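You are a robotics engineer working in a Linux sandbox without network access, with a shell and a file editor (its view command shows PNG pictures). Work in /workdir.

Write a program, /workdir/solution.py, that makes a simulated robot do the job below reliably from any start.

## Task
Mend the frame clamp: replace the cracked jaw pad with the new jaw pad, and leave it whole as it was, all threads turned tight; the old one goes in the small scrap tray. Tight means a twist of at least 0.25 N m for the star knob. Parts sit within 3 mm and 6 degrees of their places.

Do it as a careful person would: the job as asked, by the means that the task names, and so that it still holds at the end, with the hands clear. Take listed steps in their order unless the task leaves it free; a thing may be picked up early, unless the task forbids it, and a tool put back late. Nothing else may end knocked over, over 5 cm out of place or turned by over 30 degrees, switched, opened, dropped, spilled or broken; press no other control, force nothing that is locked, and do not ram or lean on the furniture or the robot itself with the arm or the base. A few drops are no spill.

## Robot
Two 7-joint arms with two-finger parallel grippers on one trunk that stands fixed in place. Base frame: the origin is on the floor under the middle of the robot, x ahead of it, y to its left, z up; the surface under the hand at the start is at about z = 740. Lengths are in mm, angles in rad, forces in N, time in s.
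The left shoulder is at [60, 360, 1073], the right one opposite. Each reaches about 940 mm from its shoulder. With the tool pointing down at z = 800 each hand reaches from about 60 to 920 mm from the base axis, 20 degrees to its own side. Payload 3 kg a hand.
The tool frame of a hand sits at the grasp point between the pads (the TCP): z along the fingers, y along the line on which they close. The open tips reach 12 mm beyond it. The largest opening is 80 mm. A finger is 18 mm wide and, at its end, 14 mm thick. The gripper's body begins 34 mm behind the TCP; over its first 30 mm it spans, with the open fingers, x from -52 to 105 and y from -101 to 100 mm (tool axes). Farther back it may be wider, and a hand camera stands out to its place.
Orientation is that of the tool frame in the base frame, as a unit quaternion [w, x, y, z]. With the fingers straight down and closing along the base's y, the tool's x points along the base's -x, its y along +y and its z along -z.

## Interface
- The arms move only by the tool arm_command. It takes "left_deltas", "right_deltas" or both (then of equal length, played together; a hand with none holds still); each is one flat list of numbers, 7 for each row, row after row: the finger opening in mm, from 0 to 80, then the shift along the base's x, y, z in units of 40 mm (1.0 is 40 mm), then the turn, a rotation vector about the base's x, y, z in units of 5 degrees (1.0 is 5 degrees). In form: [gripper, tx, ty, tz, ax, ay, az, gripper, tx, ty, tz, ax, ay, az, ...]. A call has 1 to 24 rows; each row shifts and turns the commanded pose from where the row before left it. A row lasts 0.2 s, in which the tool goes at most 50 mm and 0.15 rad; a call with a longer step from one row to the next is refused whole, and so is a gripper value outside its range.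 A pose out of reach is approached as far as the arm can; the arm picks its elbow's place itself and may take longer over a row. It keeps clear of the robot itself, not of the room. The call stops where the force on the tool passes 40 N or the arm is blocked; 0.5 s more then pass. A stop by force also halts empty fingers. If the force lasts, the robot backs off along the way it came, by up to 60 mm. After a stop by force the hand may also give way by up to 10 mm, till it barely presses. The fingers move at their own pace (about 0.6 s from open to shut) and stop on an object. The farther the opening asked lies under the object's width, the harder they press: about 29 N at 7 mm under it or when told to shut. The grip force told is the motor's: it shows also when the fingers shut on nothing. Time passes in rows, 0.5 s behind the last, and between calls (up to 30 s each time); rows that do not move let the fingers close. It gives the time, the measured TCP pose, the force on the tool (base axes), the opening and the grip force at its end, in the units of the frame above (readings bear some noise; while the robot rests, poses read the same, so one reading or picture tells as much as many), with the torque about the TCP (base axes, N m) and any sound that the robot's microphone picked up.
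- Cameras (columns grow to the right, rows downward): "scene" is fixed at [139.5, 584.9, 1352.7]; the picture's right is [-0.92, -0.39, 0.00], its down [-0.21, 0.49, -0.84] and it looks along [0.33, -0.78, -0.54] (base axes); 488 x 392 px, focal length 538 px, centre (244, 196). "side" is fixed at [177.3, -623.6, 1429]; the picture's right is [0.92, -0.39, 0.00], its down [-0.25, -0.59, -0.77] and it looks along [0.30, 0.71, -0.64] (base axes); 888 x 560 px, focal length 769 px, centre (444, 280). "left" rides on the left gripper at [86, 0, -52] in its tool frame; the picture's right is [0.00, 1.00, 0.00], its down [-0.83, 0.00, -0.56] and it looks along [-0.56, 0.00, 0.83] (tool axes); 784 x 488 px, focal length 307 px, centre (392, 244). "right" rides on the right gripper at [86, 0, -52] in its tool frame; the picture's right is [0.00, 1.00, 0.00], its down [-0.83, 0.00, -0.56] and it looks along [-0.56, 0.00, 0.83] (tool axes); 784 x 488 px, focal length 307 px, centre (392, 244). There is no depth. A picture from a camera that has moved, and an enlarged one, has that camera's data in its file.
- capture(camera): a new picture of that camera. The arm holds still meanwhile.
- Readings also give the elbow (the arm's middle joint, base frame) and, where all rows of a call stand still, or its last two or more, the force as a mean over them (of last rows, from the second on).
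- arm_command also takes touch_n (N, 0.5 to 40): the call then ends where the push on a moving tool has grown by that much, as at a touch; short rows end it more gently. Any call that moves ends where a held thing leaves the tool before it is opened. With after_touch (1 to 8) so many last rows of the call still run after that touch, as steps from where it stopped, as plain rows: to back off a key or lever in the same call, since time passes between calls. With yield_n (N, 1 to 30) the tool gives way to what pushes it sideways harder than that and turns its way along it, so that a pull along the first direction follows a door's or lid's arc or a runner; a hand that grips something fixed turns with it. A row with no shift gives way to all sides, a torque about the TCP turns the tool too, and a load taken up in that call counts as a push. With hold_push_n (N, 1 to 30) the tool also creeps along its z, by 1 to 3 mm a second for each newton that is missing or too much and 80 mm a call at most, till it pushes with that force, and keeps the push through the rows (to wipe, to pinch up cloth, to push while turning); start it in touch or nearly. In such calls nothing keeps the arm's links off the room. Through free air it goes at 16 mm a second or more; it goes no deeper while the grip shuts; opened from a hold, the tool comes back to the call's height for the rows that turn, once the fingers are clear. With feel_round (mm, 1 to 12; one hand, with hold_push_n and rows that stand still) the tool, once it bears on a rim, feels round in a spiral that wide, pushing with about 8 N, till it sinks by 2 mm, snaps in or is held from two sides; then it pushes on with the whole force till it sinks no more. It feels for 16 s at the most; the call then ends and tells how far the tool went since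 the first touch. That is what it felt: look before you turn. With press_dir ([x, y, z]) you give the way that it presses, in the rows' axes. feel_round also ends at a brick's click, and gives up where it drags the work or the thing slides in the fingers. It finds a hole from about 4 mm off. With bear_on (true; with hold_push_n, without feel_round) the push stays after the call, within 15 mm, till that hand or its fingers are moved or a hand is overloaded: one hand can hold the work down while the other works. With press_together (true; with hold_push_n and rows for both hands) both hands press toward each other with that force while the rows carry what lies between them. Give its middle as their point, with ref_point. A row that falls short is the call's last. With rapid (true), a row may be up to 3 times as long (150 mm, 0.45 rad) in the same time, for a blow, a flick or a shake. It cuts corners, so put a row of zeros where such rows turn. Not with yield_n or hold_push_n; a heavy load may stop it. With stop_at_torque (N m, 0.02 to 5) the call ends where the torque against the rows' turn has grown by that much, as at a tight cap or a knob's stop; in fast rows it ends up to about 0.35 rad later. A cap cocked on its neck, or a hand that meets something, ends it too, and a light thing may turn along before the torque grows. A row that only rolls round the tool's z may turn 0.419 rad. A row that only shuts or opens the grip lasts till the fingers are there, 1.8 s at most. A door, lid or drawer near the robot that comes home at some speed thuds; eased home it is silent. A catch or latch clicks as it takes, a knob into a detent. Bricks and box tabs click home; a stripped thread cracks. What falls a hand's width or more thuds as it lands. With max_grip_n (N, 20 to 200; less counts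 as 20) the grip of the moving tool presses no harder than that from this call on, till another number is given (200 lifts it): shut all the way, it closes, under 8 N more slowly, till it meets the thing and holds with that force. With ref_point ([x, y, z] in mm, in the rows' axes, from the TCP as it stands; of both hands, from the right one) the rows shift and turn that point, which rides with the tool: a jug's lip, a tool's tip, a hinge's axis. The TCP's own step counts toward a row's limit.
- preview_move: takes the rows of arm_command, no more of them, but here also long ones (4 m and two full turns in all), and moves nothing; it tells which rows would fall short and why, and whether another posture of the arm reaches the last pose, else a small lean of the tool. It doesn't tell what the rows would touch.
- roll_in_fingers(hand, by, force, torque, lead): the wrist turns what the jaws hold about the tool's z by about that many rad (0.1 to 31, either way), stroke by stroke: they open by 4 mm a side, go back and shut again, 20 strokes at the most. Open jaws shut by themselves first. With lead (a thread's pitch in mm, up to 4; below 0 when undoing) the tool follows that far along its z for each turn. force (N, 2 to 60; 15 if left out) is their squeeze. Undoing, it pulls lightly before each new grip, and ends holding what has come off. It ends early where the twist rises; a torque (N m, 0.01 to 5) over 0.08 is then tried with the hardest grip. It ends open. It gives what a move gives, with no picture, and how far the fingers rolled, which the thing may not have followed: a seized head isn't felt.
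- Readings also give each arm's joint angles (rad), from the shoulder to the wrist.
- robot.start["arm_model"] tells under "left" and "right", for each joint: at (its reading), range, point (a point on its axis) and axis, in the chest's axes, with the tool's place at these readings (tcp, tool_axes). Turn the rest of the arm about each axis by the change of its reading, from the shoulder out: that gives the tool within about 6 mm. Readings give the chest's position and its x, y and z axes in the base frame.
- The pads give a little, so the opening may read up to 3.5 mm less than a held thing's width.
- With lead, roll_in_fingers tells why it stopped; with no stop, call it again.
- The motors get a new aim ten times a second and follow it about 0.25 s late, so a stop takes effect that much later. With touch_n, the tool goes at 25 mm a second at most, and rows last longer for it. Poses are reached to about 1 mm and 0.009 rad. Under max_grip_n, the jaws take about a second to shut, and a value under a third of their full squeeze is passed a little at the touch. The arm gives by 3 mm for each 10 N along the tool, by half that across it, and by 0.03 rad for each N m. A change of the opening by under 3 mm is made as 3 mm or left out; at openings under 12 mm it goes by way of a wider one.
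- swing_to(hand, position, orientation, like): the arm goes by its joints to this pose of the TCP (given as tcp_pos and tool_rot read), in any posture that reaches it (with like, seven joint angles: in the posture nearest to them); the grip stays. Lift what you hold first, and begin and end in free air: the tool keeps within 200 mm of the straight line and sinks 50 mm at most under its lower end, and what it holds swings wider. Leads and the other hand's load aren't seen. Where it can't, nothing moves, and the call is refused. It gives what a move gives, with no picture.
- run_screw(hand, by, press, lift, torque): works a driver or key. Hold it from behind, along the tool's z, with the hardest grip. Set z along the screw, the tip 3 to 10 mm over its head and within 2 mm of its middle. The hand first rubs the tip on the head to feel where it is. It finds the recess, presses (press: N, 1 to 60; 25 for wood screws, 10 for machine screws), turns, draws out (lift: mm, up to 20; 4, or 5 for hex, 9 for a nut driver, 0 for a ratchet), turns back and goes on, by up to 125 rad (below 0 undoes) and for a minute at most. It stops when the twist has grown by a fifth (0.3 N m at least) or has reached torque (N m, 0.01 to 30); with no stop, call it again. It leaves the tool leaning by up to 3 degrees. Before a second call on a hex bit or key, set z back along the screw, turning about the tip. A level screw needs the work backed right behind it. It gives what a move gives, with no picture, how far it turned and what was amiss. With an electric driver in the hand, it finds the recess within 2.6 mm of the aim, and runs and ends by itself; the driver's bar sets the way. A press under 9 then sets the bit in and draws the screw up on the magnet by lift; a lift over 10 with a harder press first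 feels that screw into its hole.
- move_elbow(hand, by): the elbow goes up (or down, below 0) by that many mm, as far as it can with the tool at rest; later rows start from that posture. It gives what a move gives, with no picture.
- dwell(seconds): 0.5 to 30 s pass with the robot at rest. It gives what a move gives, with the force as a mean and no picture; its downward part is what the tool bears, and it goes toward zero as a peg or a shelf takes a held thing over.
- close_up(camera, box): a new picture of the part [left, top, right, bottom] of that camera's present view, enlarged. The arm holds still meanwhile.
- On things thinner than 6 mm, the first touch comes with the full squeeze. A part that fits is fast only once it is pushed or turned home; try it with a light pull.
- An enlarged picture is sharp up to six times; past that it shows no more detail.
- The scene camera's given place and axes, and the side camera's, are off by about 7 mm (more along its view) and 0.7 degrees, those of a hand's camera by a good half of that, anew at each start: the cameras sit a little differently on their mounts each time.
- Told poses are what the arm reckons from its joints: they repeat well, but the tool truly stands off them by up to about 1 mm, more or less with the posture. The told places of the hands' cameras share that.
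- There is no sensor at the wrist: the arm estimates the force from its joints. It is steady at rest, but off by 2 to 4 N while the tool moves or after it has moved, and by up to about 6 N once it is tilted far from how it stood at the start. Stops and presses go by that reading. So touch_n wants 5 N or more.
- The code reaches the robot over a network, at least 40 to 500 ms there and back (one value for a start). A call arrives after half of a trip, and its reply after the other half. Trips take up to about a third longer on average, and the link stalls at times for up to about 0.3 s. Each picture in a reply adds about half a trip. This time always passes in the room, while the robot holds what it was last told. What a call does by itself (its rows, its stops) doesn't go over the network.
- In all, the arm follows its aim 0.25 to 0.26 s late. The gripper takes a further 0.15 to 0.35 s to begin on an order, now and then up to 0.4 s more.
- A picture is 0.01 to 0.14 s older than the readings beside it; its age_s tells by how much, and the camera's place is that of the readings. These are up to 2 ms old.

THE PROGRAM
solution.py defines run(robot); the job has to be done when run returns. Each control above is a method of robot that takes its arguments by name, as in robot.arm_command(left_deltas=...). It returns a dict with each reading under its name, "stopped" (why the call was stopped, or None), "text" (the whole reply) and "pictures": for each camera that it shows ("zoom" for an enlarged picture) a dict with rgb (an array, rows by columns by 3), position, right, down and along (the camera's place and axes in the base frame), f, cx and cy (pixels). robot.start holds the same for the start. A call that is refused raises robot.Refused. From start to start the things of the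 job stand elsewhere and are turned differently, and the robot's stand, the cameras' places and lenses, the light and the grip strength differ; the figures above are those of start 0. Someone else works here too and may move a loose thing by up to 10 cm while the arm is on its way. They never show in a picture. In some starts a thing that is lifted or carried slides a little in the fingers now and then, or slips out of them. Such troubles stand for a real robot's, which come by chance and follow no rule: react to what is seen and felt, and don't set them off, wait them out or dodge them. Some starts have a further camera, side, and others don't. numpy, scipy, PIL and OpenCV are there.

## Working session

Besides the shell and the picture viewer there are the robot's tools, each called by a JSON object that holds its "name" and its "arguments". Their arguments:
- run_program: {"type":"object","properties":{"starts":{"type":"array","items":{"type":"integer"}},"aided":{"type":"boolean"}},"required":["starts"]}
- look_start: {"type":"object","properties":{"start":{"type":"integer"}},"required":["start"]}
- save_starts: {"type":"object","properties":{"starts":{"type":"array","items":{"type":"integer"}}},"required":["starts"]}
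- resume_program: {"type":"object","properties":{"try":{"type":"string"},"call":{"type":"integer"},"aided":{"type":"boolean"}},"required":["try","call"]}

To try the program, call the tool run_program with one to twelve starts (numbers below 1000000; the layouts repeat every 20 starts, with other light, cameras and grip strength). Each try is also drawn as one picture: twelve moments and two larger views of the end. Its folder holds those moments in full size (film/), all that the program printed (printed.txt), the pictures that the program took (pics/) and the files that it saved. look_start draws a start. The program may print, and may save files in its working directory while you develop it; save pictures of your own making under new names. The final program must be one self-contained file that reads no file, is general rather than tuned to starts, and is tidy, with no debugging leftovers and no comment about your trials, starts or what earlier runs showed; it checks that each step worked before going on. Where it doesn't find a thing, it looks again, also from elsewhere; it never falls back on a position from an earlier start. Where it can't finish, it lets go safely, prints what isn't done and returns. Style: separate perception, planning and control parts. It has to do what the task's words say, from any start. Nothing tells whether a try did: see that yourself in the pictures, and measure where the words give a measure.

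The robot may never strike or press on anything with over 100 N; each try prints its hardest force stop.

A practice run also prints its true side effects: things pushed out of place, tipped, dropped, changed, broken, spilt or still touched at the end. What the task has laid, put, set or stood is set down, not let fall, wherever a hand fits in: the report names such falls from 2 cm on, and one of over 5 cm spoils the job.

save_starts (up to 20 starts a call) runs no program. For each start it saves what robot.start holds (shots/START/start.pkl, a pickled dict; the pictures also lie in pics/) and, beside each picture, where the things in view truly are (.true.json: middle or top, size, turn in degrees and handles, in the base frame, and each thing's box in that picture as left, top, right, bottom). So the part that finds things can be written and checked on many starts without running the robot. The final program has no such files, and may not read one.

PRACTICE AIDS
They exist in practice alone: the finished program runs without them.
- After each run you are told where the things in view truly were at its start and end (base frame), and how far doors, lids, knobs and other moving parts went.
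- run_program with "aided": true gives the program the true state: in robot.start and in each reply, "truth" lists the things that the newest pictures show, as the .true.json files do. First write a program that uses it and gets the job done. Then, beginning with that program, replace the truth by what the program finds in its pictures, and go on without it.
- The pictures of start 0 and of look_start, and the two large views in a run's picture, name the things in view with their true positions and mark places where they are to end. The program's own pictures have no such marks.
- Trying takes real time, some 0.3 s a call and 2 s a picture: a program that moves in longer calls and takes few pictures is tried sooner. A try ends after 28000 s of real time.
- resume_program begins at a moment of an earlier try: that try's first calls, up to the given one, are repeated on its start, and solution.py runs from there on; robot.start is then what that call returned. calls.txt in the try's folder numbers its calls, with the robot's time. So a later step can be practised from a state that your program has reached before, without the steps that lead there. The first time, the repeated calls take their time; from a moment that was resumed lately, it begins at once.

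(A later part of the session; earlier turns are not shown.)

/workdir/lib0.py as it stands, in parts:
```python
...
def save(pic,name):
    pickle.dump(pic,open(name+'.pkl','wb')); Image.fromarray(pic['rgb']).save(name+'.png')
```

```bash
cd /workdir && cat src/h_job.py
```

```text
# =============================================================== the job

HOVER = 65.0
SLIDE_ROOM = 28.0
TRIAL_LIFT = 9.0
HEAVIER_THAN_PARTS = 5.0
LOOKOUTS = [(0, 0), (70, 130), (70, -130), (-110, 160), (-110, -150)]
SEATING_TORQUE, FINAL_TORQUE = 0.45, 0.55
FEEL_PATTERN = [(0, 0), (0, 0), (1.2, 0), (-1.2, 0), (0, 1.2), (0, -1.2), (2.4, 0), (-2.4, 0)]
MAX_STEPS, MAX_MISHAPS, MAX_STROKES, MAX_RESCUES = 90, 16, 20, 8


class Stuck(Exception):
    """The job can't be finished."""


class Job:
    """Deals with one part after another, each time going by what was last seen."""

    def __init__(self, robot):
        self.hands = [Hand(robot, side) for side in ("left", "right")]
        self.hand = self.hands[0]
        self.scene = Scene()
        self.held = self.pinch = self.taken_as = self.hold_error = None
        self.failed_grips, self.rescues = [], 0
        self.has_bearings = self.must_regrip = self.tight = self.reviewed = False

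    def run(self):
        mishaps = 0
        for _ in range(MAX_STEPS):
            try:
                if not self.has_bearings:
                    self.get_bearings()
                elif not self.step():
                    return
            except Mishap as mishap:
                mishaps += 1
                if mishaps > MAX_MISHAPS:
                    raise Stuck(str(mishap)) from mishap
                print(f"Trying again: {mishap}.")
                self.recover()
        raise Stuck("it took too many steps")

    def step(self):
        """Does what the state of the bench calls for next. Tells whether there was anything."""
        scene = self.scene
        missing = [part for part in (*scene.parts, scene.tray) if part.pose is None]
        errand = next_errand(scene)
        self.mind_elbow()
        if self.held is not None:
            self.put(*errand)
        elif missing:
            self.search(missing[0])
        elif errand is not None and errand[0] is scene.knob and scene.is_fitted(scene.knob):
            self.unscrew()
        elif errand is not None:
            self.take(*errand)
        elif not self.tight:
            self.tighten()
        elif not self.reviewed:
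            self.review()
        else:
            return False
        return True

    def recover(self):
        """Gets the hand free and up, so that the next step can start afresh."""
        hand = self.hand
        if self.held is not None and not self.is_holding():
            self.forget_load()
        if self.held is None:
            hand.set_fingers(max(hand.order, hand.opening + 10))
        if hand.aim[2, 3] < self.scene.level + 160:
            hand.move(backed_off(hand.aim, 40), step=10)

    # ---- getting about

    def other(self, hand):
        return self.hands[hand is self.hands[0]]

    def mind_elbow(self):
        """An elbow that has strayed outward could meet the room, so it is swung back."""
        hand = self.hand
        if hand.elbow_has_strayed():
            hand.go_high(shift(480, 100 * hand.reach.sign, HIGH) @ DOWN)
            with contextlib.suppress(Mishap):
                hand.swing_elbow_back()

    def use(self, hand):
        if hand is not self.hand:
            self.hand.stow()
            self.hand = hand
        if not hand.calibrated:
            hand.go_high(self.overview())
            self.calibrate()
            self.scene.learn_wood(hand.look())

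    def overview(self, forward=0.0, sideways=0.0):
        """A high pose from which the camera looks nearly straight down on the board."""
        base = self.scene.base.pose
        x, y = (580.0, 20.0) if base is None else base[:2, 3] + (20, 0)
        tool = shift(x + forward, y + sideways, HIGH) @ turn("y", 28) @ DOWN
        return self.hand.reach.drawn_in(tool)

    def travel(self, tool):
        hand = self.hand
        points = hand_underside(max(hand.order, hand.opening), hand.opening)
        if self.held is not None:
            load = self.held.points[::3]
            points = np.concatenate([points, load, load + (0, 0, TIP - load[:, 2].min())])
        hand.go(*Relief(self.scene).route(hand.reach, hand.aim, tool, points))

    # ---- finding things

    def calibrate(self):
        hand = self.hand
        for openings in ((70, 24), (60, 34), (50, 16)):
            gauges = []
            for opening in openings:
                hand.set_fingers(opening)
                gauges.append(hand.look(apply(hand.pose, finger_marks(opening).points), 18))
            hand.set_fingers(80)
            if calibrate_on_fingers(gauges) > SURE_SUPPORT:
                hand.calibrated = True
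                return gauges
        raise Mishap(f"the {hand.side} camera does not show its fingers clearly")

    def get_bearings(self):
        """Calibrates the working hand's camera, measures the clamp and maps the board."""
        hand, scene = self.hand, self.scene
        self.other(hand).stow()
        hand.go_high(self.overview())
        gauges = self.calibrate()
        for forward, sideways in LOOKOUTS:
            scene.base.pose = None
            hand.go_high(self.overview(forward, sideways))
            if not scene.spot_clamp(hand.look()):
                continue
            hand.go_high(self.overview())
            wide, views = hand.look(), []
            target = apply(scene.base.pose, (10, 0, 56))
            corners = apply(scene.base.pose, lattice([-50, 78], [-25, 25], [10, 104]))
            for angle in (80, 0, -80):
                tool = viewpoint(target, 200, hand.reach.easy_yaw(target) + angle)
                (hand.go if views else hand.go_high)(hand.reach.drawn_in(tool))
                views.append(hand.look(corners, 10))
            if scene.measure_clamp(views, gauges):
                scene.learn_wood(wide)
                self.has_bearings = scene.map_board(wide)
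            if self.has_bearings:
                return
        raise Stuck("the clamp was not found")

    def look_closer(self, part, place):
        """An enlarged view of where a part may be, on the board or on top of something."""
        return self.hand.look(place + np.outer([0, 50], UP), 0.7 * part.shape.size.max() + 15)

    def look_round(self, part, place):
        """Views of a place from above and from three sides."""
        hand, relief, points = self.hand, Relief(self.scene), hand_underside(80, 80)
        views = [self.look_closer(part, place)]
        target = np.append(place[:2], self.scene.level + 50)
        for angle in (100, 0, -100):
            tool = hand.reach.drawn_in(viewpoint(target, 220, hand.reach.easy_yaw(target) + angle))
            self.travel(relief.raised(tool, points))
            views.append(self.look_closer(part, place))
        return views

    def look_for(self, part):
        """Looks for a part from where the hand is. One that was disturbed may lie any way up."""
        scene, lookout = self.scene, self.hand.aim
        for place in scene.likely_places(self.hand.look(), part)[:2]:
            if part is scene.tray or part.last_place is None:
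                if scene.recognise(self.look_closer(part, place), part, place):
                    return True
            if part is not scene.tray:
                if scene.examine(self.look_round(part, place), part, place):
                    return True
                self.hand.go_high(lookout)
        return False

    def search(self, part):
        self.use(self.hands[0])
        self.hand.order = 80.0
        for forward, sideways in LOOKOUTS:
            self.hand.go_high(self.overview(forward, sideways))
            if self.look_for(part):
                return
        raise Stuck(f"the {part.name} was not found")

    def inspect(self, part, slack=FLAT_SLACK):
        """Looks at a part from where the hand is. Tells whether it is where it should be."""
        scene = self.scene
        if scene.on_clamp(part):
            view = self.hand.look(np.concatenate([part.points, scene.clamp_corners()]), 6)
            scene.refit_clamp(view)
        else:
            view = self.hand.look(part.points, 20)
        return scene.confirm(view, part, slack)

    # ---- taking

    def cheapest(self, plan_for):
        """The hand that has the best plan, and that plan; both are None if neither has one."""
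        def cost(option):
            hand, plan = option
            return plan.cost + 4 * self.hands.index(hand) + 1.5 * (hand is not self.hand)

        options = [(hand, plan_for(hand)) for hand in self.hands]
        return min((option for option in options if option[1] is not None),
                   key=cost, default=(None, None))

    def choose_grip(self, part, kind):
        """The hand and grip that bring a part farthest toward its goal."""
        def best(carry_on):
            return self.cheapest(lambda hand: plan_take(
                part, carry_on(hand), hand.aim, hand.reach, relief, self.failed_grips))

        relief = Relief(self.scene, part)
        for goals in goal_choices(self.scene, part, part.pose, kind):
            hand, grip = best(lambda hand: partial(plan_put, goals, hand.reach))
            if grip is not None:
                return hand, grip
        return best(lambda hand: partial(plan_handover, part, hand.reach, self.other(hand).reach))

    def make_room(self, part):
        """Has what hems a part in moved away first, or else draws the part out."""
        scene = self.scene
        self.rescues += 1
        if self.rescues > MAX_RESCUES:
            raise Stuck(f"no hand can take the {part.name} where it lies")
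        others = what_hems_in(scene, part, [hand.reach for hand in self.hands])
        scene.to_move = list(dict.fromkeys([*others, part, *scene.to_move]))
        if not others:
            self.draw_out(part)

    def draw_out(self, part):
        relief = Relief(self.scene, part)
        hand, drag = self.cheapest(lambda hand: plan_drag(part, hand.reach, relief))
        if drag is None:
            raise Stuck(f"no hand can get at the {part.name}")
        self.use(hand)
        hand.order = 0.0
        self.travel(shift(z=HOVER) @ drag.tool)
        believed = part.middle
        if not self.inspect(part, LOOSE_SLACK) or np.linalg.norm(part.middle - believed) > 3:
            return
        part.lose(part.middle + drag.way)
        if abs(hand.lower(drag.tool, slow_from=6)) < 4:
            pressing = shift(z=-1.5) @ hand.aim
            hand.move(pressing)
            hand.move(shift(*drag.way) @ pressing, step=5, touch_n=14)
        hand.move(shift(z=HOVER) @ hand.aim, step=15)

    def take(self, part, kind):
        hand, grip = self.choose_grip(part, kind)
        if grip is None:
            if not part.fell:
                self.make_room(part)
            part.fell = False
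            return
        if part.tilt > 110 and kind != "tray" and not self.other(hand).calibrated:
            self.use(self.other(hand))
        for _ in range(3):
            self.use(hand)
            hand.order = grip.opening
            self.travel(backed_off(grip.tool, HOVER))
            if not self.inspect(part):
                self.failed_grips.append(grip.tool)
                return
            hand, grip = self.choose_grip(part, kind)
            if grip is None:
                return
            above = backed_off(grip.tool, HOVER)
            is_near = gap_xy(above, hand.aim) < 12 and twist_between(above, hand.aim) < 25
            if hand is self.hand and is_near:
                break
        else:
            raise Mishap(f"the {part.name} keeps moving")
        lead_in = part.design.lead_in if self.scene.on_clamp(part) else 0.0
        self.reach_for(part, grip)
        self.grasp(part, grip.pinch)
        self.lift(lead_in)

    def feels_heavy(self):
        return self.hand.force[2] < -HEAVIER_THAN_PARTS

    def clamp_came_along(self, height):
        """Whether the clamp, which is light and stands loose, is seen to hang from the hand."""
        return self.scene.clamp_rise(self.hand.look(self.scene.clamp_corners(), 6), height) > 2.5

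    def lift(self, lead_in):
        """Lifts the held part gently, so far that it is clear even if it slides in the fingers."""
        hand, part, start = self.hand, self.held, self.hand.aim
        height = lead_in + SLIDE_ROOM
        through = hand.move(shift(z=height) @ start, step=5, touch_n=15)
        if not self.is_holding():
            raise Mishap(f"the {part.name} slipped out")
        if not through or lead_in and self.feels_heavy() and self.clamp_came_along(height):
            hand.lower(start, slow_from=TRIAL_LIFT, beyond=0)
            self.give_up_grip(part, self.pinch, f"the {part.name} did not come up freely")

    def reach_for(self, part, grip):
        hand = self.hand
        hand.order = grip.opening
        hand.go(backed_off(grip.tool, HOVER))
        if hand.lower(grip.tool, slow_from=4, beyond=0) > 2.5:
            self.failed_grips.append(grip.tool)
            part.lose(part.middle)
            raise Mishap(f"the fingers met something on their way to the {part.name}")

    def give_up_grip(self, part, pinch, reason):
        hand = self.hand
        self.failed_grips.append(hand.aim)
        part.lose(hand.pose[:3, 3])
        self.held = None
        hand.set_fingers(max(pinch.width, hand.opening) + 12)
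        raise Mishap(reason)

    def shut_on(self, part, pinch):
        self.hand.set_fingers(pinch.width - 10)
        if not max(pinch.width - 4, 3) < self.hand.opening < pinch.width + 3:
            self.give_up_grip(part, pinch, f"the fingers did not get the {part.name}")

    def grasp(self, part, pinch):
        self.shut_on(part, pinch)
        if not self.measure_hold(part, pinch, part.pose):
            self.give_up_grip(part, pinch, f"the {part.name} is not seen between the fingers")

    def measure_hold(self, part, pinch, pose):
        """Notes that the fingers have shut on a part at this pose. Tells whether it is seen so."""
        view = self.hand.look(apply(pose, part.shape.points), 10)
        part.pose, part.in_hand = centred(inverse(view.tool) @ pose, pinch), True
        seen = fit_held(view, part, pinch, self.scene.bodies(part), may_have_slid=False)
        self.held, self.pinch, self.taken_as = part, pinch, pose
        self.hold_error, self.must_regrip = np.zeros(3), seen is None
        if seen is not None:
            self.hold_error = sight_error(view, part, seen)
            part.pose = shift(*-self.hold_error) @ seen
        return seen is not None

    # ---- holding

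    def is_holding(self):
        return self.hand.opening > max(self.pinch.width - 6, 3.0)

    def forget_load(self):
        self.held.lose(self.hand.pose[:3, 3])
        self.held.fell, self.held = True, None

    def check_hold(self, also=()):
        """Measures anew how the held part sits. Gives the view, which shows other points too."""
        hand, part = self.hand, self.held
        if not self.is_holding():
            raise Mishap(f"the {part.name} slipped out")
        view = hand.look(np.concatenate([apply(hand.pose, part.points), *also]), 10)
        seen = fit_held(view, part, self.pinch, self.scene.bodies(part), may_have_slid=True)
        if seen is None:
            self.must_regrip = True
        else:
            part.pose = shift(*-self.hold_error) @ seen
        return view

    def plan_passing(self, part):
        giver, taker = self.hand, self.other(self.hand)
        if not taker.calibrated:
            return None
        return plan_handover(part, giver.reach, taker.reach, part.pose, self.pinch, giver.aim)

    def turn_over(self, part):
        """Passes a part that is held upside down to the other hand, which takes it by its top."""
        giver, taker = self.hand, self.other(self.hand)
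        self.travel(giver.reach.before_facing())
        try:
            self.check_hold()
            plan = self.plan_passing(part)
            if plan is None:
                raise Mishap(f"the {part.name} has shifted in the fingers")
            taker.order = plan.pinch.width + 20
            taker.go(taker.reach.before_facing(), plan.taking @ shift(z=-110))
            giver.go(plan.giving @ shift(z=-70), plan.giving, step=25)
            self.check_hold()
            pose = giver.pose @ part.pose
            side = np.sign(dot(plan.taking[:3, 1], pose[:3, :3] @ plan.pinch.axis))
            taking = pinch_pose(pose, plan.pinch, side, toward=-giver.pose[:3, 2])
            taker.go(taking @ shift(z=-50), step=25)
            if not taker.move(taking, step=5, touch_n=TOUCH):
                raise Mishap("the hands touched")
            taker.set_fingers(plan.pinch.width - 10)
            if not -4 < taker.opening - plan.pinch.width < 3:
                raise Mishap(f"the {taker.side} hand did not get hold of the {part.name}")
            giver.set_fingers(self.pinch.width + 12)
            self.hand = taker
            self.measure_hold(part, plan.pinch, pose)
        finally:
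            self.part_hands()

    def part_hands(self):
        """Takes the empty hand away from the working one, and turns that one downward."""
        empty = self.other(self.hand)
        empty.set_fingers(max(empty.order, empty.opening + 10))
        for hand in (empty, self.hand):
            if lean(hand.aim) < 135:
                way = max(0.0, 100 - hand.reach.sign * hand.aim[1, 3])
                hand.move(hand.aim @ shift(z=-way), step=12)
                hand.move(hand.reach.before_facing())
            if hand is empty:
                hand.stow()

    # ---- putting

    def choose_put(self, part, kind):
        """The kind of goal and the way to it that bring the held part farthest, or None."""
        hand = self.hand
        for goals in goal_choices(self.scene, part, self.taken_as, kind):
            put = plan_put(goals, hand.reach, part.pose, self.pinch, hand.aim)
            if put is not None:
                return goals.kind, put
        return None, None

    def put(self, part, wanted):
        scene = self.scene
        if not self.is_holding():
            raise Mishap(f"the {part.name} slipped out")
        kind, put = self.choose_put(part, "board" if self.must_regrip else wanted)
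        if kind is None and self.plan_passing(part) is not None:
            self.turn_over(part)
        elif kind is None:
            self.set_down_anyhow(part)
        elif kind == "seat":
            self.travel(shift(z=HOVER) @ put.tool)
            scene.refit_clamp(self.check_hold([scene.clamp_corners()]))
            self.insert(part)
        elif kind == "tray":
            self.travel(shift(z=HOVER) @ put.tool)
            if scene.confirm(self.check_hold([scene.tray.points]), scene.tray):
                self.set_down(part, kind)
            else:
                self.look_for(scene.tray)
        else:
            self.travel(shift(z=42) @ put.tool)
            self.check_hold()
            self.set_down(part, "board")

    def set_down(self, part, wanted):
        kind, put = self.choose_put(part, wanted)
        if kind is not None:
            self.lower_and_let_go(part, put, stays=kind != "tumble")

    def set_down_anyhow(self, part):
        """Puts the held part on a free place of the board with the hand pointing down."""
        hand = self.hand
        goals = parking_goals(self.scene, part, "tumble", [DOWN @ part.pose])
        for height in (0, 4, 8):
            raised = goals._replace(poses=shift(z=height) @ goals.poses)
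            put = plan_put(raised, hand.reach, part.pose, self.pinch, hand.aim)
            if put is not None:
                self.lower_and_let_go(part, put, stays=False)
                return
        raise Stuck(f"there is no place to set down the {part.name}")

    def lower_and_let_go(self, part, put, stays):
        hand, scene = self.hand, self.scene
        self.travel(shift(z=42) @ put.tool)
        short = hand.lower(put.tool, slow_from=6, beyond=12)
        if self.is_holding() and short > 8:
            scene.bare &= np.linalg.norm(grid_points(put.tool[2, 3]) - put.tool[:3, 3], axis=2) > 50
            raise Mishap(f"something is in the way of the {part.name}")
        self.release(part, put, stays)

    def insert(self, part):
        """Lowers the held part into its seat, feeling round it if it catches on the rim."""
        hand, scene = self.hand, self.scene
        entry = part.design.lead_in - THREAD_LENGTH * (part is scene.knob)
        for aside in FEEL_PATTERN:
            for _ in range(2):
                kind, put = self.choose_put(part, "seat")
                if kind != "seat" or self.must_regrip:
                    self.must_regrip = True
                    return
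                if part is scene.knob:
                    stud = scene.base.pose[:3, 3]
                    put = put._replace(tool=wound_back(put.tool, stud, hand.reach))
                above = shift(z=entry + 6) @ put.tool @ shift(*aside)
                arrived = np.linalg.norm((above - hand.aim)[:3, 3]) < 5
                hand.go(at_height(above, max(above[2, 3], hand.aim[2, 3])), above, step=25)
                if arrived:
                    break
                self.check_hold()
            short = hand.lower(put.tool @ shift(*aside), slow_from=entry + 6)
            if not self.is_holding():
                raise Mishap(f"the {part.name} slipped out")
            if part is scene.knob and short < 2 and self.start_thread():
                return
            if part is not scene.knob and short < 3:
                self.release(part, put, stays=True)
                return
            hand.go(shift(z=max(entry + 12 - short, 8)) @ hand.aim, step=8)
        self.must_regrip = True
        raise Mishap(f"the {part.name} does not go into its place")

    def let_go(self, part, opening, resting_z):
        hand = self.hand
        if not self.is_holding():
            raise Mishap(f"the {part.name} slipped out")
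        part.pose = at_height(hand.pose @ part.pose, resting_z)
        part.in_hand, part.fell, self.held = False, False, None
        self.scene.to_move = [other for other in self.scene.to_move if other is not part]
        hand.set_fingers(opening)

    def release(self, part, put, stays):
        """Lets go and draws back. A part that should stay as it was put is checked."""
        resting_z = (put.tool @ part.pose)[2, 3]
        self.let_go(part, put.opening if stays else put.opening + 16, resting_z)
        self.hand.go(backed_off(self.hand.aim, HOVER), step=22)
        if not stays:
            part.lose(part.middle)
        elif self.inspect(part, LOOSE_SLACK):
            part.pose = settled(part, resting_z)

    # ---- the knob

    def grip_knob(self, way):
        """Brings the open fingers round the knob, at the far end of the wrist's play."""
        hand, scene, knob = self.hands[0], self.scene, self.scene.knob
        self.use(hand)
        knob.pose = settled(knob, knob.pose[2, 3])
        grip = knob_grip(knob.pose, hand.reach, way)
        hand.order = grip.opening
        is_round_it = gap_xy(hand.aim, knob.pose) < 6 and abs((hand.aim - grip.tool)[2, 3]) < 4
        if is_round_it:
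            back = hand.reach.yaw(grip.tool) - hand.reach.yaw(hand.aim)
            if not hand.follow(helix(hand.aim, knob.pose[:3, 3], back, 0, 22)):
                raise Mishap("the open fingers caught on the star knob")
            scene.confirm(hand.look(knob.points, 8), knob, (1, 1, 0.05, 0.05, 0.05, 5))
        else:
            self.travel(shift(z=HOVER) @ grip.tool)
            self.inspect(knob)
        if not scene.is_fitted(knob):
            raise Mishap("the star knob is not where it should be")
        grip = knob_grip(knob.pose, hand.reach, way)
        if is_round_it:
            hand.go(grip.tool)
        else:
            self.reach_for(knob, grip)
        return grip

    def turn_knob(self, degrees, step, still_rows=0, **stops):
        """Turns the gripped knob along its thread. Tells whether it went all the way."""
        hand, knob = self.hand, self.scene.knob
        axis, start = knob.pose[:3, 3], hand.reach.yaw(hand.aim)
        poses = helix(hand.aim, axis, degrees, PITCH, step)
        through = hand.follow(poses + poses[-1:] * still_rows, **stops)
        knob.pose = helix(knob.pose, axis, hand.reach.yaw(hand.aim) - start, PITCH, 360)[-1]
        return through

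    def stroke(self, way):
        """How far the wrist can still turn that way."""
        return way * Reach.WRIST_PLAY - self.hand.reach.wrist_turn(self.hand.aim)

    def knob_is_free(self):
        """Pulls lightly on the gripped knob, and puts it back if it holds."""
        hand, start = self.hand, self.hand.aim
        hand.move(shift(z=5) @ start, step=2)
        if not self.feels_heavy():
            hand.move(shift(z=TRIAL_LIFT) @ start, step=2)
            if not self.clamp_came_along(TRIAL_LIFT):
                return True
        hand.move(start, step=2)
        return False

    def lifts_off(self, pinch, doubt):
        """Tries to take the gripped knob away if it is within `doubt` mm of its thread's end."""
        knob, on_stud = self.scene.knob, self.scene.knob.pose
        if self.scene.knob_rise() < THREAD_LENGTH - doubt:
            return False
        self.grasp(knob, pinch)
        if self.knob_is_free():
            self.lift(knob.design.lead_in - THREAD_LENGTH)
        else:
            knob.pose, knob.in_hand, self.held = on_stud, False, None
        return knob.in_hand

    def unscrew(self):
        self.tight = self.reviewed = False
        for stroke in range(MAX_STROKES):
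            grip = self.grip_knob(1)
            self.shut_on(self.scene.knob, grip.pinch)
            if stroke == 0 and self.lifts_off(grip.pinch, 3.0):
                return
            if not self.turn_knob(self.stroke(1), 22):
                raise Mishap("the star knob does not turn")
            if self.lifts_off(grip.pinch, 0.4):
                return
            self.hand.set_fingers(grip.opening)
        raise Stuck("the star knob does not come off")

    def start_thread(self):
        """Turns the held knob on the stud, and lets go of it if it has caught."""
        hand, knob = self.hand, self.scene.knob
        axis, stroke = (hand.aim @ knob.pose)[:3, 3], self.stroke(-1)
        hand.move(shift(z=-1) @ hand.aim)
        hand.follow(helix(hand.aim, axis, stroke, PITCH, 15), stop_at_torque=SEATING_TORQUE)
        hand.move(shift(z=1) @ hand.aim)
        if self.knob_is_free():
            return False
        self.let_go(knob, 66, self.scene.seat(knob)[2, 3] + THREAD_LENGTH + PITCH * stroke / 360)
        knob.pose = settled(knob, knob.pose[2, 3])
        return True

    def nip_up(self):
        """Turns the gripped knob on in small steps. Tells whether the final torque was reached."""
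        hand, opening, torques = self.hand, self.hand.opening, [0.0, 0.0]
        for _ in range(24):
            self.turn_knob(-2.5, 2.5, still_rows=2)
            torques.append(hand.torque[2])
            if np.mean(torques[-3:]) > FINAL_TORQUE:
                return True
            if hand.opening > opening + 0.5:
                return max(torques[-3:]) > FINAL_TORQUE
        return False

    def tighten(self):
        hand, scene, knob = self.hands[0], self.scene, self.scene.knob
        seated = False
        for _ in range(MAX_STROKES):
            grip = self.grip_knob(-1)
            self.shut_on(knob, grip.pinch)
            if seated:
                self.tight, seated = self.nip_up(), False
            else:
                step = 22 if scene.knob_rise() > 2.2 else 6
                seated = not self.turn_knob(self.stroke(-1), step, stop_at_torque=SEATING_TORQUE)
            hand.set_fingers(grip.opening)
            if self.tight:
                break
        else:
            raise Stuck("the star knob does not get tight")
        hand.go(shift(z=HOVER) @ hand.aim, step=22)
        if self.inspect(knob, LOOSE_SLACK) and scene.knob_rise() > 2.5:
            knob.fell = True
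            raise Mishap("the star knob jammed before it was home")

    # ---- the end

    def review(self):
        """Takes a last look at the tray and the clamp."""
        scene = self.scene
        self.reviewed = True
        self.hand.go_high(self.overview())
        view = self.hand.look(scene.tray.points, 15)
        if scene.confirm(view, scene.tray):
            scene.confirm(view, scene.old_pad)
        else:
            scene.old_pad.lose(scene.old_pad.middle)
        self.inspect(scene.knob)

    def left_undone(self):
        scene = self.scene
        if not self.has_bearings:
            return ["the clamp has not been touched"]
        undone = [] if scene.is_scrapped() else ["the cracked jaw pad is not in the scrap tray"]
        undone += [f"the {part.name} is not in its place"
                   for part in scene.parts[1:] if not scene.is_fitted(part)]
        return undone + ([] if self.tight else ["the star knob has not been tightened"])

    def finish(self):
        """Sets down whatever is still held and takes the hand clear."""
        hand = self.hand
        if self.held is not None and self.is_holding():
            with contextlib.suppress(Mishap, Stuck):
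                self.put(self.held, "board")
        if self.held is not None and self.is_holding():
            hand.lower(at_height(hand.aim, self.scene.level), slow_from=40, beyond=0)
        self.held = None
        self.recover()
        self.hand.stow()


def run(robot):
    job = Job(robot)
    try:
        job.run()
    except (Stuck, Mishap) as reason:
        print(f"Stopping: {reason}.")
    finally:
        with contextlib.suppress(Mishap):
            job.finish()
    undone = job.left_undone()
    print(f"Not done: {'; '.join(undone)}." if undone
          else "The clamp is mended and the cracked pad is in the scrap tray.")
```

{"name": "resume_program", "arguments": {"try": "047_start59", "call": 118}}

```text
start 59: the program ran to its end; ended at 195 s after 0 calls; force stops 0; side effects: none; picture: runs/054_start59/film.png
truly, at the start (base frame, mm): new jaw pad middle [488.0, 169.0, 764.0], turned -56.0 degrees; clamp upper jaw middle [490.0, -17.0, 810.0], turned -90.0 degrees; thrust washer middle [490.0, -31.0, 822.0], turned -90.0 degrees; star knob middle [489.0, -31.0, 839.0], turned -90.0 degrees; cracked jaw pad middle [490.0, 20.0, 784.0], turned -90.0 degrees; clamp scrap top [520.0, -235.0, 753.0], turned -90.0 degrees; green crew t-shirt middle [644.0, 509.0, 797.0], its own corners (two of the hem, then the upper outer ends) [[552.0, 545.0, 746.0], [591.0, 515.0, 745.0], [536.0, 420.0, 754.0], [555.0, 480.0, 745.0]], the middle of its top edge [682.0, 504.0, 841.0], 11% lying open; small scrap tray middle [520.0, -235.0, 763.0], turned -90.0 degrees; shirt basket middle [640.0, 510.0, 762.0], turned 90.0 degrees; frame clamp leaflet middle [775.0, -83.0, 873.0], turned -88.0 degrees; folded green t-shirt middle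 [674.0, -544.0, 769.0], turned -89.0 degrees; folded green t-shirt middle [691.0, -539.0, 749.0], turned -91.0 degrees; clamp lower jaw middle [490.0, -53.0, 792.0], turned -90.0 degrees
truly, at the end (base frame, mm): new jaw pad middle [488.0, 169.0, 764.0], turned -56.0 degrees; clamp upper jaw middle [408.0, -25.0, 763.0], turned -91.0 degrees; thrust washer middle [414.0, -47.0, 752.0], turned -73.0 degrees; star knob middle [419.0, -152.0, 763.0], turned -108.0 degrees; cracked jaw pad middle [490.0, 19.0, 784.0], turned -90.0 degrees; clamp scrap top [520.0, -235.0, 753.0], turned -90.0 degrees; frame clamp kit board middle [445.0, -30.0, 751.0], turned -90.0 degrees; clamp lower jaw middle [491.0, -53.0, 792.0], turned -89.0 degrees; small scrap tray middle [520.0, -235.0, 763.0], turned -90.0 degrees; frame clamp leaflet middle [775.0, -83.0, 873.0], turned -88.0 degrees; folded green t-shirt middle [674.0, -544.0, 769.0], turned -89.0 degrees; folded green t-shirt middle [691.0, -539.0, 749.0], turned -91.0 degrees
195.2 stopped in row 4 (left hand): the held thing left the tool; the commanded pose is now the measured one [355.4, -27.7, 877.9] [-0.009, 0.707, 0.707, 0.013] [0.0, 1.3, -0.1] 34.0
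['time_s: 195.2', 'heard: thud', 'stopped in row 4 (left hand): the held thing left the tool; the commanded pose is now the measured one']
```

{"name": "resume_program", "arguments": {"try": "047_start59", "call": 241}}

```text
start 59: the program ran to its end; ended at 399 s after 0 calls; force stops 0; side effects: none; picture: runs/055_start59/film.png
truly, at the start (base frame, mm): new jaw pad middle [488.0, 169.0, 764.0], turned -56.0 degrees; clamp upper jaw middle [490.0, -17.0, 810.0], turned -90.0 degrees; thrust washer middle [490.0, -31.0, 822.0], turned -90.0 degrees; star knob middle [489.0, -31.0, 839.0], turned -90.0 degrees; cracked jaw pad middle [490.0, 20.0, 784.0], turned -90.0 degrees; clamp scrap top [520.0, -235.0, 753.0], turned -90.0 degrees; green crew t-shirt middle [644.0, 509.0, 797.0], its own corners (two of the hem, then the upper outer ends) [[552.0, 545.0, 746.0], [591.0, 515.0, 745.0], [536.0, 420.0, 754.0], [555.0, 480.0, 745.0]], the middle of its top edge [682.0, 504.0, 841.0], 11% lying open; small scrap tray middle [520.0, -235.0, 763.0], turned -90.0 degrees; shirt basket middle [640.0, 510.0, 762.0], turned 90.0 degrees; frame clamp leaflet middle [775.0, -83.0, 873.0], turned -88.0 degrees; folded green t-shirt middle [674.0, -544.0, 769.0], turned -89.0 degrees; folded green t-shirt middle [691.0, -539.0, 749.0], turned -91.0 degrees; clamp lower jaw middle [490.0, -53.0, 792.0], turned -90.0 degrees
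truly, at the end (base frame, mm): new jaw pad middle [490.0, 19.0, 784.0], turned -90.0 degrees; clamp upper jaw middle [420.0, 170.0, 758.0], turned -90.0 degrees; thrust washer middle [405.0, 39.0, 752.0], turned -74.0 degrees; star knob middle [419.0, -152.0, 763.0], turned -108.0 degrees; cracked jaw pad middle [522.0, -234.0, 768.0], turned -135.0 degrees; clamp scrap top [520.0, -235.0, 753.0], turned -90.0 degrees; frame clamp kit board middle [445.0, -30.0, 751.0], turned -90.0 degrees; clamp lower jaw middle [491.0, -53.0, 792.0], turned -90.0 degrees; small scrap tray middle [520.0, -235.0, 763.0], turned -90.0 degrees; frame clamp leaflet middle [775.0, -83.0, 873.0], turned -88.0 degrees; folded green t-shirt middle [674.0, -544.0, 769.0], turned -89.0 degrees; folded green t-shirt middle [691.0, -539.0, 749.0], turned -91.0 degrees
399.4 None [412.7, -46.5, 766.6] [-0.002, 0.056, 0.998, 0.003] [0.1, 0.2, 1.7] 19.6
['time_s: 399.4']
```

```bash
cd /workdir && awk '{d=$2-p; p=$2; printf "%s:%s%.1f ", $1, substr($4,1,2), d}' runs/047_start59/calls.txt; echo; tail -3 runs/047_start59/calls.txt; ls runs/047_start59/film
```

```text
1:ar2.4 2:ar2.5 3:ar1.2 4:cl0.0 5:ar1.6 6:cl0.1 7:ar2.0 8:ar1.4 9:ca0.1 10:ar5.6 11:ca0.1 12:ar4.6 13:cl0.1 14:ar2.6 15:cl0.0 16:ar2.6 17:cl0.1 18:ar6.7 19:ca0.1 20:cl0.2 21:ar1.5 22:ca0.1 23:cl0.2 24:ar8.2 25:ar1.0 26:cl0.1 27:ar0.9 28:ar3.8 29:ar1.1 30:ar3.0 31:ar1.6 32:ar3.0 33:cl0.0 34:ar0.9 35:ar1.1 36:ar3.0 37:ar1.2 38:ar3.1 39:cl0.0 40:ar0.9 41:ar1.1 42:ar3.0 43:ar1.2 44:ar2.9 45:cl0.1 46:ar0.8 47:ar1.2 48:ar3.0 49:ar1.1 50:ar3.0 51:cl0.1 52:ar0.8 53:ar1.2 54:ar3.0 55:ar1.1 56:ar3.0 57:cl0.0 58:ar0.9 59:ar1.3 60:ar3.0 61:ar1.2 62:ar2.9 63:cl0.1 64:ar0.8 65:ar1.2 66:ar3.0 67:ar1.1 68:ar3.0 69:cl0.0 70:ar0.9 71:ar1.3 72:ar3.2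 73:ar1.2 74:ar3.1 75:cl0.1 76:ar0.9 77:ar1.1 78:ar3.0 79:ar0.7 80:cl0.1 81:ar1.3 82:ar0.9 83:cl0.1 84:ar2.1 85:ar5.4 86:cl0.0 87:ar1.7 88:ar3.5 89:ar1.2 90:ar1.2 91:cl0.0 92:ar2.0 93:cl0.0 94:ar1.4 95:ar3.8 96:ar1.2 97:cl0.0 98:ar2.5 99:ar1.9 100:ar0.9 101:ar1.6 102:ar3.9 103:ca0.1 104:cl0.2 105:ar3.4 106:cl0.1 107:ar3.2 108:cl0.1 109:ar3.3 110:cl0.1 111:ar7.8 112:cl0.1 113:ar1.2 114:ar3.8 115:ar1.2 116:cl0.0 117:ar3.3 118:ar1.3 119:ar1.2 120:ar1.4 121:ar3.3 122:ca0.1 123:cl0.2 124:ar3.4 125:cl0.1 126:ar3.3 127:cl0.0 128:ar3.3 129:cl0.0 130:ar22.3 131:cl0.0 132:ar1.0 133:ar3.8 134:ar1.1 135:cl0.1 136:ar2.2 137:ar3.1 138:cl0.0 139:ar1.3 140:ar3.5 141:ar1.2 142:ar1.1 143:cl0.1 144:ar2.8 145:cl0.1 146:ar0.9 147:ar3.8 148:ar1.1 149:cl0.1 150:ar1.8 151:ar1.9 152:cl0.0 153:ar1.9 154:cl0.1 155:ar1.0 156:ar3.1 157:ar1.2 158:ar1.2 159:cl0.0 160:ar2.8 161:cl0.0 162:ar1.1 163:ar3.7 164:ar1.2 165:cl0.0 166:ar2.3 167:ar3.5 168:cl0.0 169:ar1.6 170:ar3.4 171:ar1.4 172:ar1.2 173:cl0.0 174:ar2.9 175:cl0.0 176:ar2.3 177:ar3.7 178:ar1.4 179:cl0.1 180:ar1.8 181:ar1.9 182:cl0.1 183:ar1.5 184:ar3.3 185:ar1.2 186:ar1.1 187:cl0.1 188:ar2.0 189:cl0.0 190:ar1.0 191:ar3.8 192:ar1.3 193:cl0.1 194:ar1.8 195:ar2.9 196:cl0.0 197:ar1.9 198:cl0.1 199:ar1.1 200:ar3.0 201:ar1.0 202:ar1.2 203:cl0.0 204:ar1.6 205:cl0.1 206:ar0.9 207:ar3.8 208:ar1.2 209:cl0.0 210:ar1.9 211:ar1.8 212:cl0.0 213:ar1.5 214:cl0.1 215:ar1.1 216:ar5.3 217:ar1.3 218:ar1.1 219:ar1.2 220:cl0.1 221:ar3.2 222:cl0.1 223:ar6.7 224:cl0.1 225:ar1.1 226:ar3.8 227:ar1.1 228:cl0.1 229:ar3.2 230:ar2.9 231:cl0.1 232:ar1.5 233:ar3.3 234:ar1.1 235:ar1.2 236:cl0.1 237:ar3.2 238:cl0.0 239:ar1.2 240:ar3.8 241:ar1.2 242:ar1.1 243:ar1.2 244:ar1.3 245:ar2.4 246:ca0.1 247:cl0.1 248:ar3.5 249:cl0.1 250:ar3.3 251:cl0.1 252:ar3.2 253:cl0.1 254:ar8.9 255:cl0.0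 256:ar1.2 257:ar3.8 258:ar1.1 259:cl0.1 260:ar1.8 261:ar1.8 262:cl0.1 263:ar1.4 264:ar3.3 265:ar1.1 266:ar1.2 267:cl0.0 268:ar1.8 269:cl0.1 270:ar0.9 271:ar3.8 272:ar1.3 273:cl0.1 274:ar1.8 275:ar2.2 276:cl0.1 277:ar1.6 278:cl0.1 279:ar1.1 280:ar5.3 281:ar1.2 282:ar1.1 283:ar1.2 284:cl0.0 285:ar2.0 286:cl0.1 287:ar1.1 288:ar3.7 289:ar1.4 290:cl0.1 291:ar1.8 292:ar1.6 293:cl0.1 294:ar1.7 295:cl0.0 296:ar1.1 297:ar4.1 298:ar1.0 299:ar1.2 300:cl0.0 301:ar2.2 302:cl0.0 303:ar1.2 304:ar3.7 305:ar1.2 306:cl0.1 307:ar1.8 308:ar1.8 309:cl0.1 310:ar4.9 311:cl0.0 312:ar1.1 313:ar2.5 314:ar0.8 315:ar4.4 316:ar0.7 317:ar1.2 318:ar1.2 319:ar1.1 320:ar3.1 321:cl0.0 322:ar0.9 323:ar1.4 324:ar3.3 325:ar1.2 326:ar2.9 327:cl0.1 328:ar0.8 329:ar1.2 330:ar4.0 331:ar1.1 332:ar3.0 333:cl0.1 334:ar0.8 335:ar1.1 336:ar3.0 337:ar1.0 338:ar2.9 339:cl0.1 340:ar0.8 341:ar1.2 342:ar3.0 343:ar1.1 344:ar3.0 345:cl0.1 346:ar0.8 347:ar1.2 348:ar2.9 349:ar1.2 350:ar3.1 351:cl0.0 352:ar0.9 353:ar1.1 354:ar6.1 355:ar4.2 356:ar1.9 357:ar3.0 358:cl0.1 359:ar0.8 360:ar1.3 361:ar6.6 362:ar4.4 363:ar1.6 364:ar2.9 365:cl0.1 366:ar0.8 367:ar1.2 368:ar5.4 369:ar1.1 370:ar2.2 371:cl0.1 372:ar0.8 373:ar1.2 374:ar1.1 375:ar1.2 376:ar1.2 377:ar1.1 378:ar1.2 379:cl0.0 380:ar2.1 381:cl0.1 382:cl0.2 383:ar1.2 384:ar3.7 
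382 623.5 s close_up
383 624.7 s arm_command
384 628.4 s arm_command
00_0s.png
01_24s.png
02_61s.png
03_83s.png
04_107s.png
05_139s.png
06_189s.png
07_260s.png
08_327s.png
09_406s.png
10_532s.png
11_628s.png
```

View /workdir/runs/047_start59/film.png

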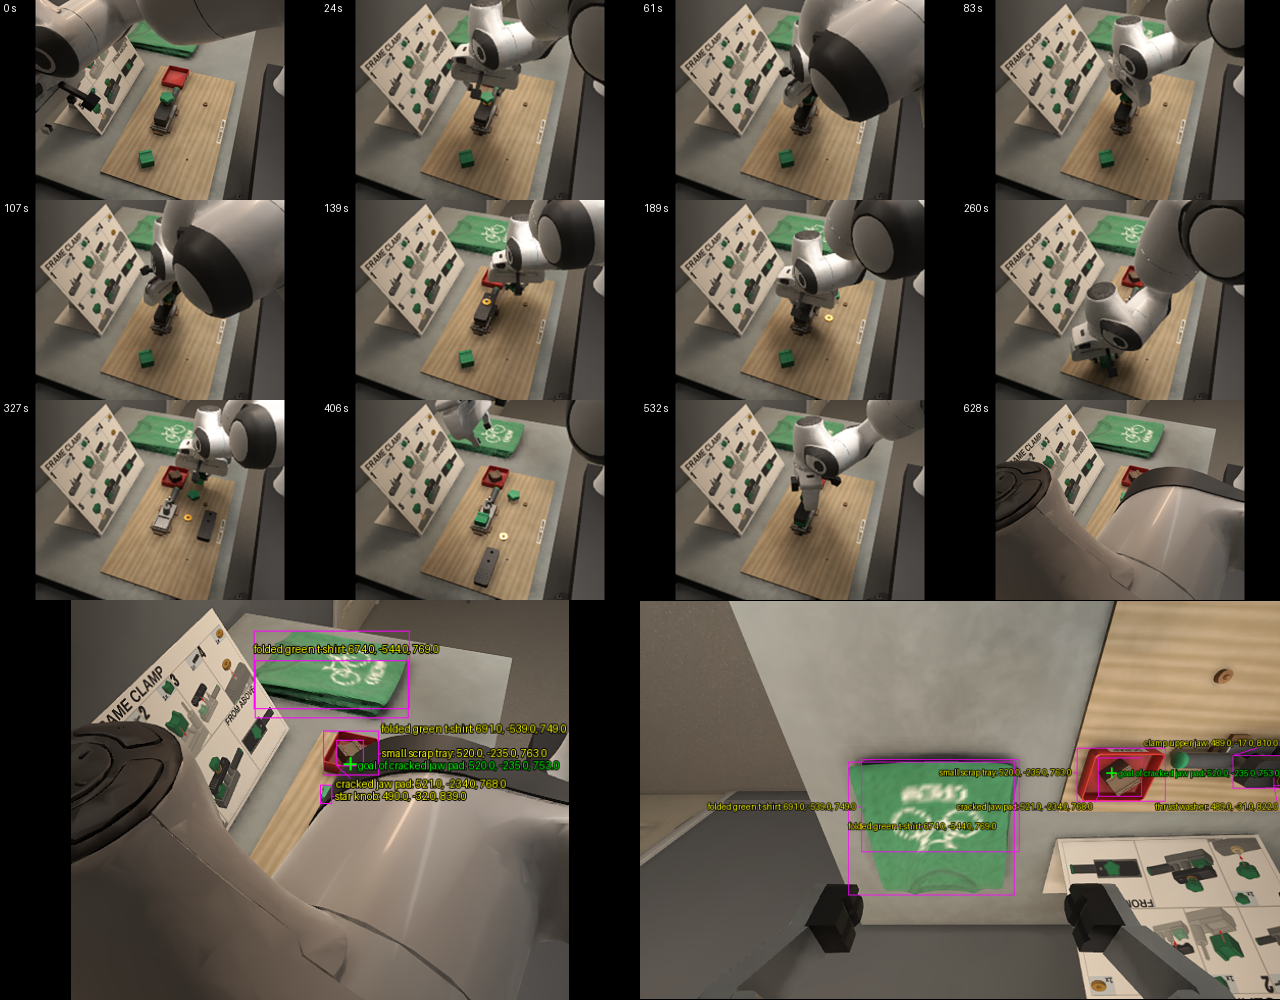

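{"name": "resume_program", "arguments": {"try": "047_start59", "call": 384}}

```text
start 59: the program ran to its end; ended at 632 s after 0 calls; force stops 0; side effects: none; picture: runs/056_start59/film.png
truly, at the start (base frame, mm): new jaw pad middle [488.0, 169.0, 764.0], turned -56.0 degrees; clamp upper jaw middle [490.0, -17.0, 810.0], turned -90.0 degrees; thrust washer middle [490.0, -31.0, 822.0], turned -90.0 degrees; star knob middle [489.0, -31.0, 839.0], turned -90.0 degrees; cracked jaw pad middle [490.0, 20.0, 784.0], turned -90.0 degrees; clamp scrap top [520.0, -235.0, 753.0], turned -90.0 degrees; green crew t-shirt middle [644.0, 509.0, 797.0], its own corners (two of the hem, then the upper outer ends) [[552.0, 545.0, 746.0], [591.0, 515.0, 745.0], [536.0, 420.0, 754.0], [555.0, 480.0, 745.0]], the middle of its top edge [682.0, 504.0, 841.0], 11% lying open; small scrap tray middle [520.0, -235.0, 763.0], turned -90.0 degrees; shirt basket middle [640.0, 510.0, 762.0], turned 90.0 degrees; frame clamp leaflet middle [775.0, -83.0, 873.0], turned -88.0 degrees; folded green t-shirt middle [674.0, -544.0, 769.0], turned -89.0 degrees; folded green t-shirt middle [691.0, -539.0, 749.0], turned -91.0 degrees; clamp lower jaw middle [490.0, -53.0, 792.0], turned -90.0 degrees
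truly, at the end (base frame, mm): new jaw pad middle [490.0, 20.0, 784.0], turned -90.0 degrees; clamp upper jaw middle [489.0, -16.0, 810.0], turned -89.0 degrees; thrust washer middle [405.0, 39.0, 752.0], turned -74.0 degrees; star knob middle [490.0, -32.0, 839.0], turned 12.0 degrees; cracked jaw pad middle [521.0, -234.0, 768.0], turned -135.0 degrees; clamp scrap top [520.0, -235.0, 753.0], turned -90.0 degrees; green crew t-shirt middle [644.0, 509.0, 797.0], its own corners (two of the hem, then the upper outer ends) [[552.0, 545.0, 746.0], [591.0, 515.0, 745.0], [536.0, 420.0, 754.0], [555.0, 480.0, 745.0]], the middle of its top edge [682.0, 504.0, 841.0], 11% lying open; shirt basket middle [640.0, 510.0, 762.0], turned 90.0 degrees; folded green t-shirt middle [674.0, -544.0, 769.0], turned -89.0 degrees; folded green t-shirt middle [691.0, -539.0, 749.0], turned -91.0 degrees; small scrap tray middle [520.0, -235.0, 763.0], turned -90.0 degrees
631.6 None [399.3, 500.3, 1088.8] [0.003, -0.116, 0.993, 0.005] [0.0, 0.1, 0.4] 75.3
['time_s: 631.6']
```

View /workdir/runs/056_start59/film.png

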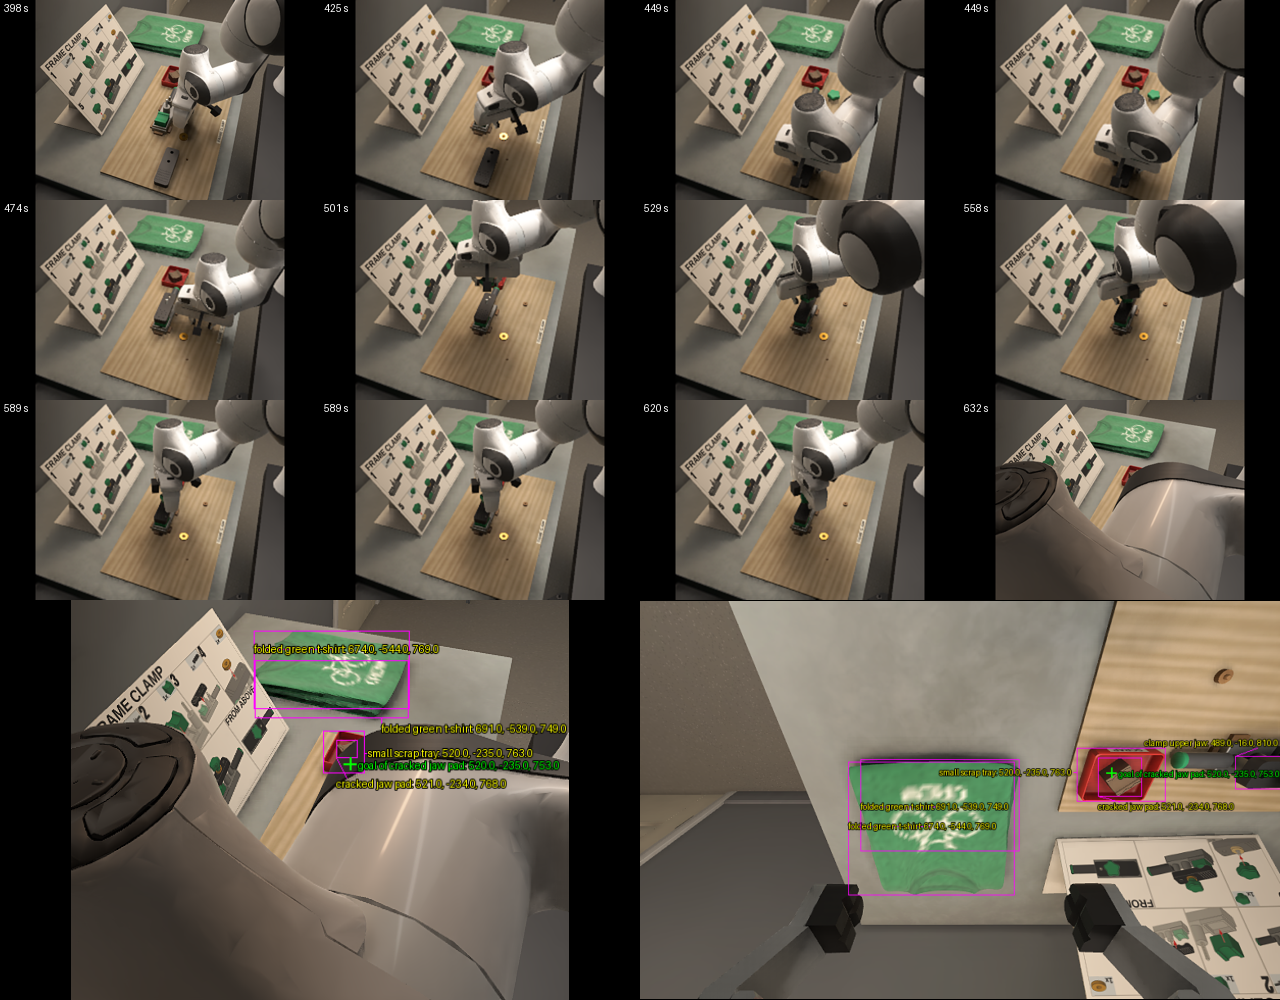

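```bash
cd /workdir && ls runs/047_start59/pics | tail -30; ls runs/056_start59 runs/056_start59/pics 2>/dev/null | head
```

```text
347_zoom.json
347_zoom.png
350_zoom.json
350_zoom.png
352_zoom.json
352_zoom.png
363_zoom.json
363_zoom.png
369_zoom.json
369_zoom.png
376_zoom.json
376_zoom.png
382_zoom.json
382_zoom.png
388_zoom.json
388_zoom.png
395_zoom.json
395_zoom.png
402_zoom.json
402_zoom.png
410_zoom.json
410_zoom.png
416_zoom.json
416_zoom.png
424_zoom.json
424_zoom.png
426_zoom.json
426_zoom.png
427_zoom.json
427_zoom.png
runs/056_start59:
calls.txt
film
film.png
printed.txt
solution.py
```

```bash
cd /workdir && python3 - <<'E'
from PIL import Image
import glob
fs=sorted(glob.glob('runs/047_start59/pics/*_zoom.png'))
print(len(fs),[f.split('/')[-1][:3] for f in fs[-32:]])
sel=fs[-24:-10]+fs[-2:]
W=Image.new('RGB',(4*380,4*250))
from PIL import ImageDraw
for i,f in enumerate(sel):
    im=Image.open(f).convert('RGB'); im.thumbnail((378,248)); ImageDraw.Draw(im).text((3,3),f.split('/')[-1],fill=(255,255,0)); W.paste(im,(i%4*380,i//4*250))
W.save('v/chk59.png')
E
```

```text
99 ['289', '291', '293', '298', '301', '306', '308', '312', '316', '318', '324', '326', '330', '333', '336', '341', '343', '347', '350', '352', '363', '369', '376', '382', '388', '395', '402', '410', '416', '424', '426', '427']
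```

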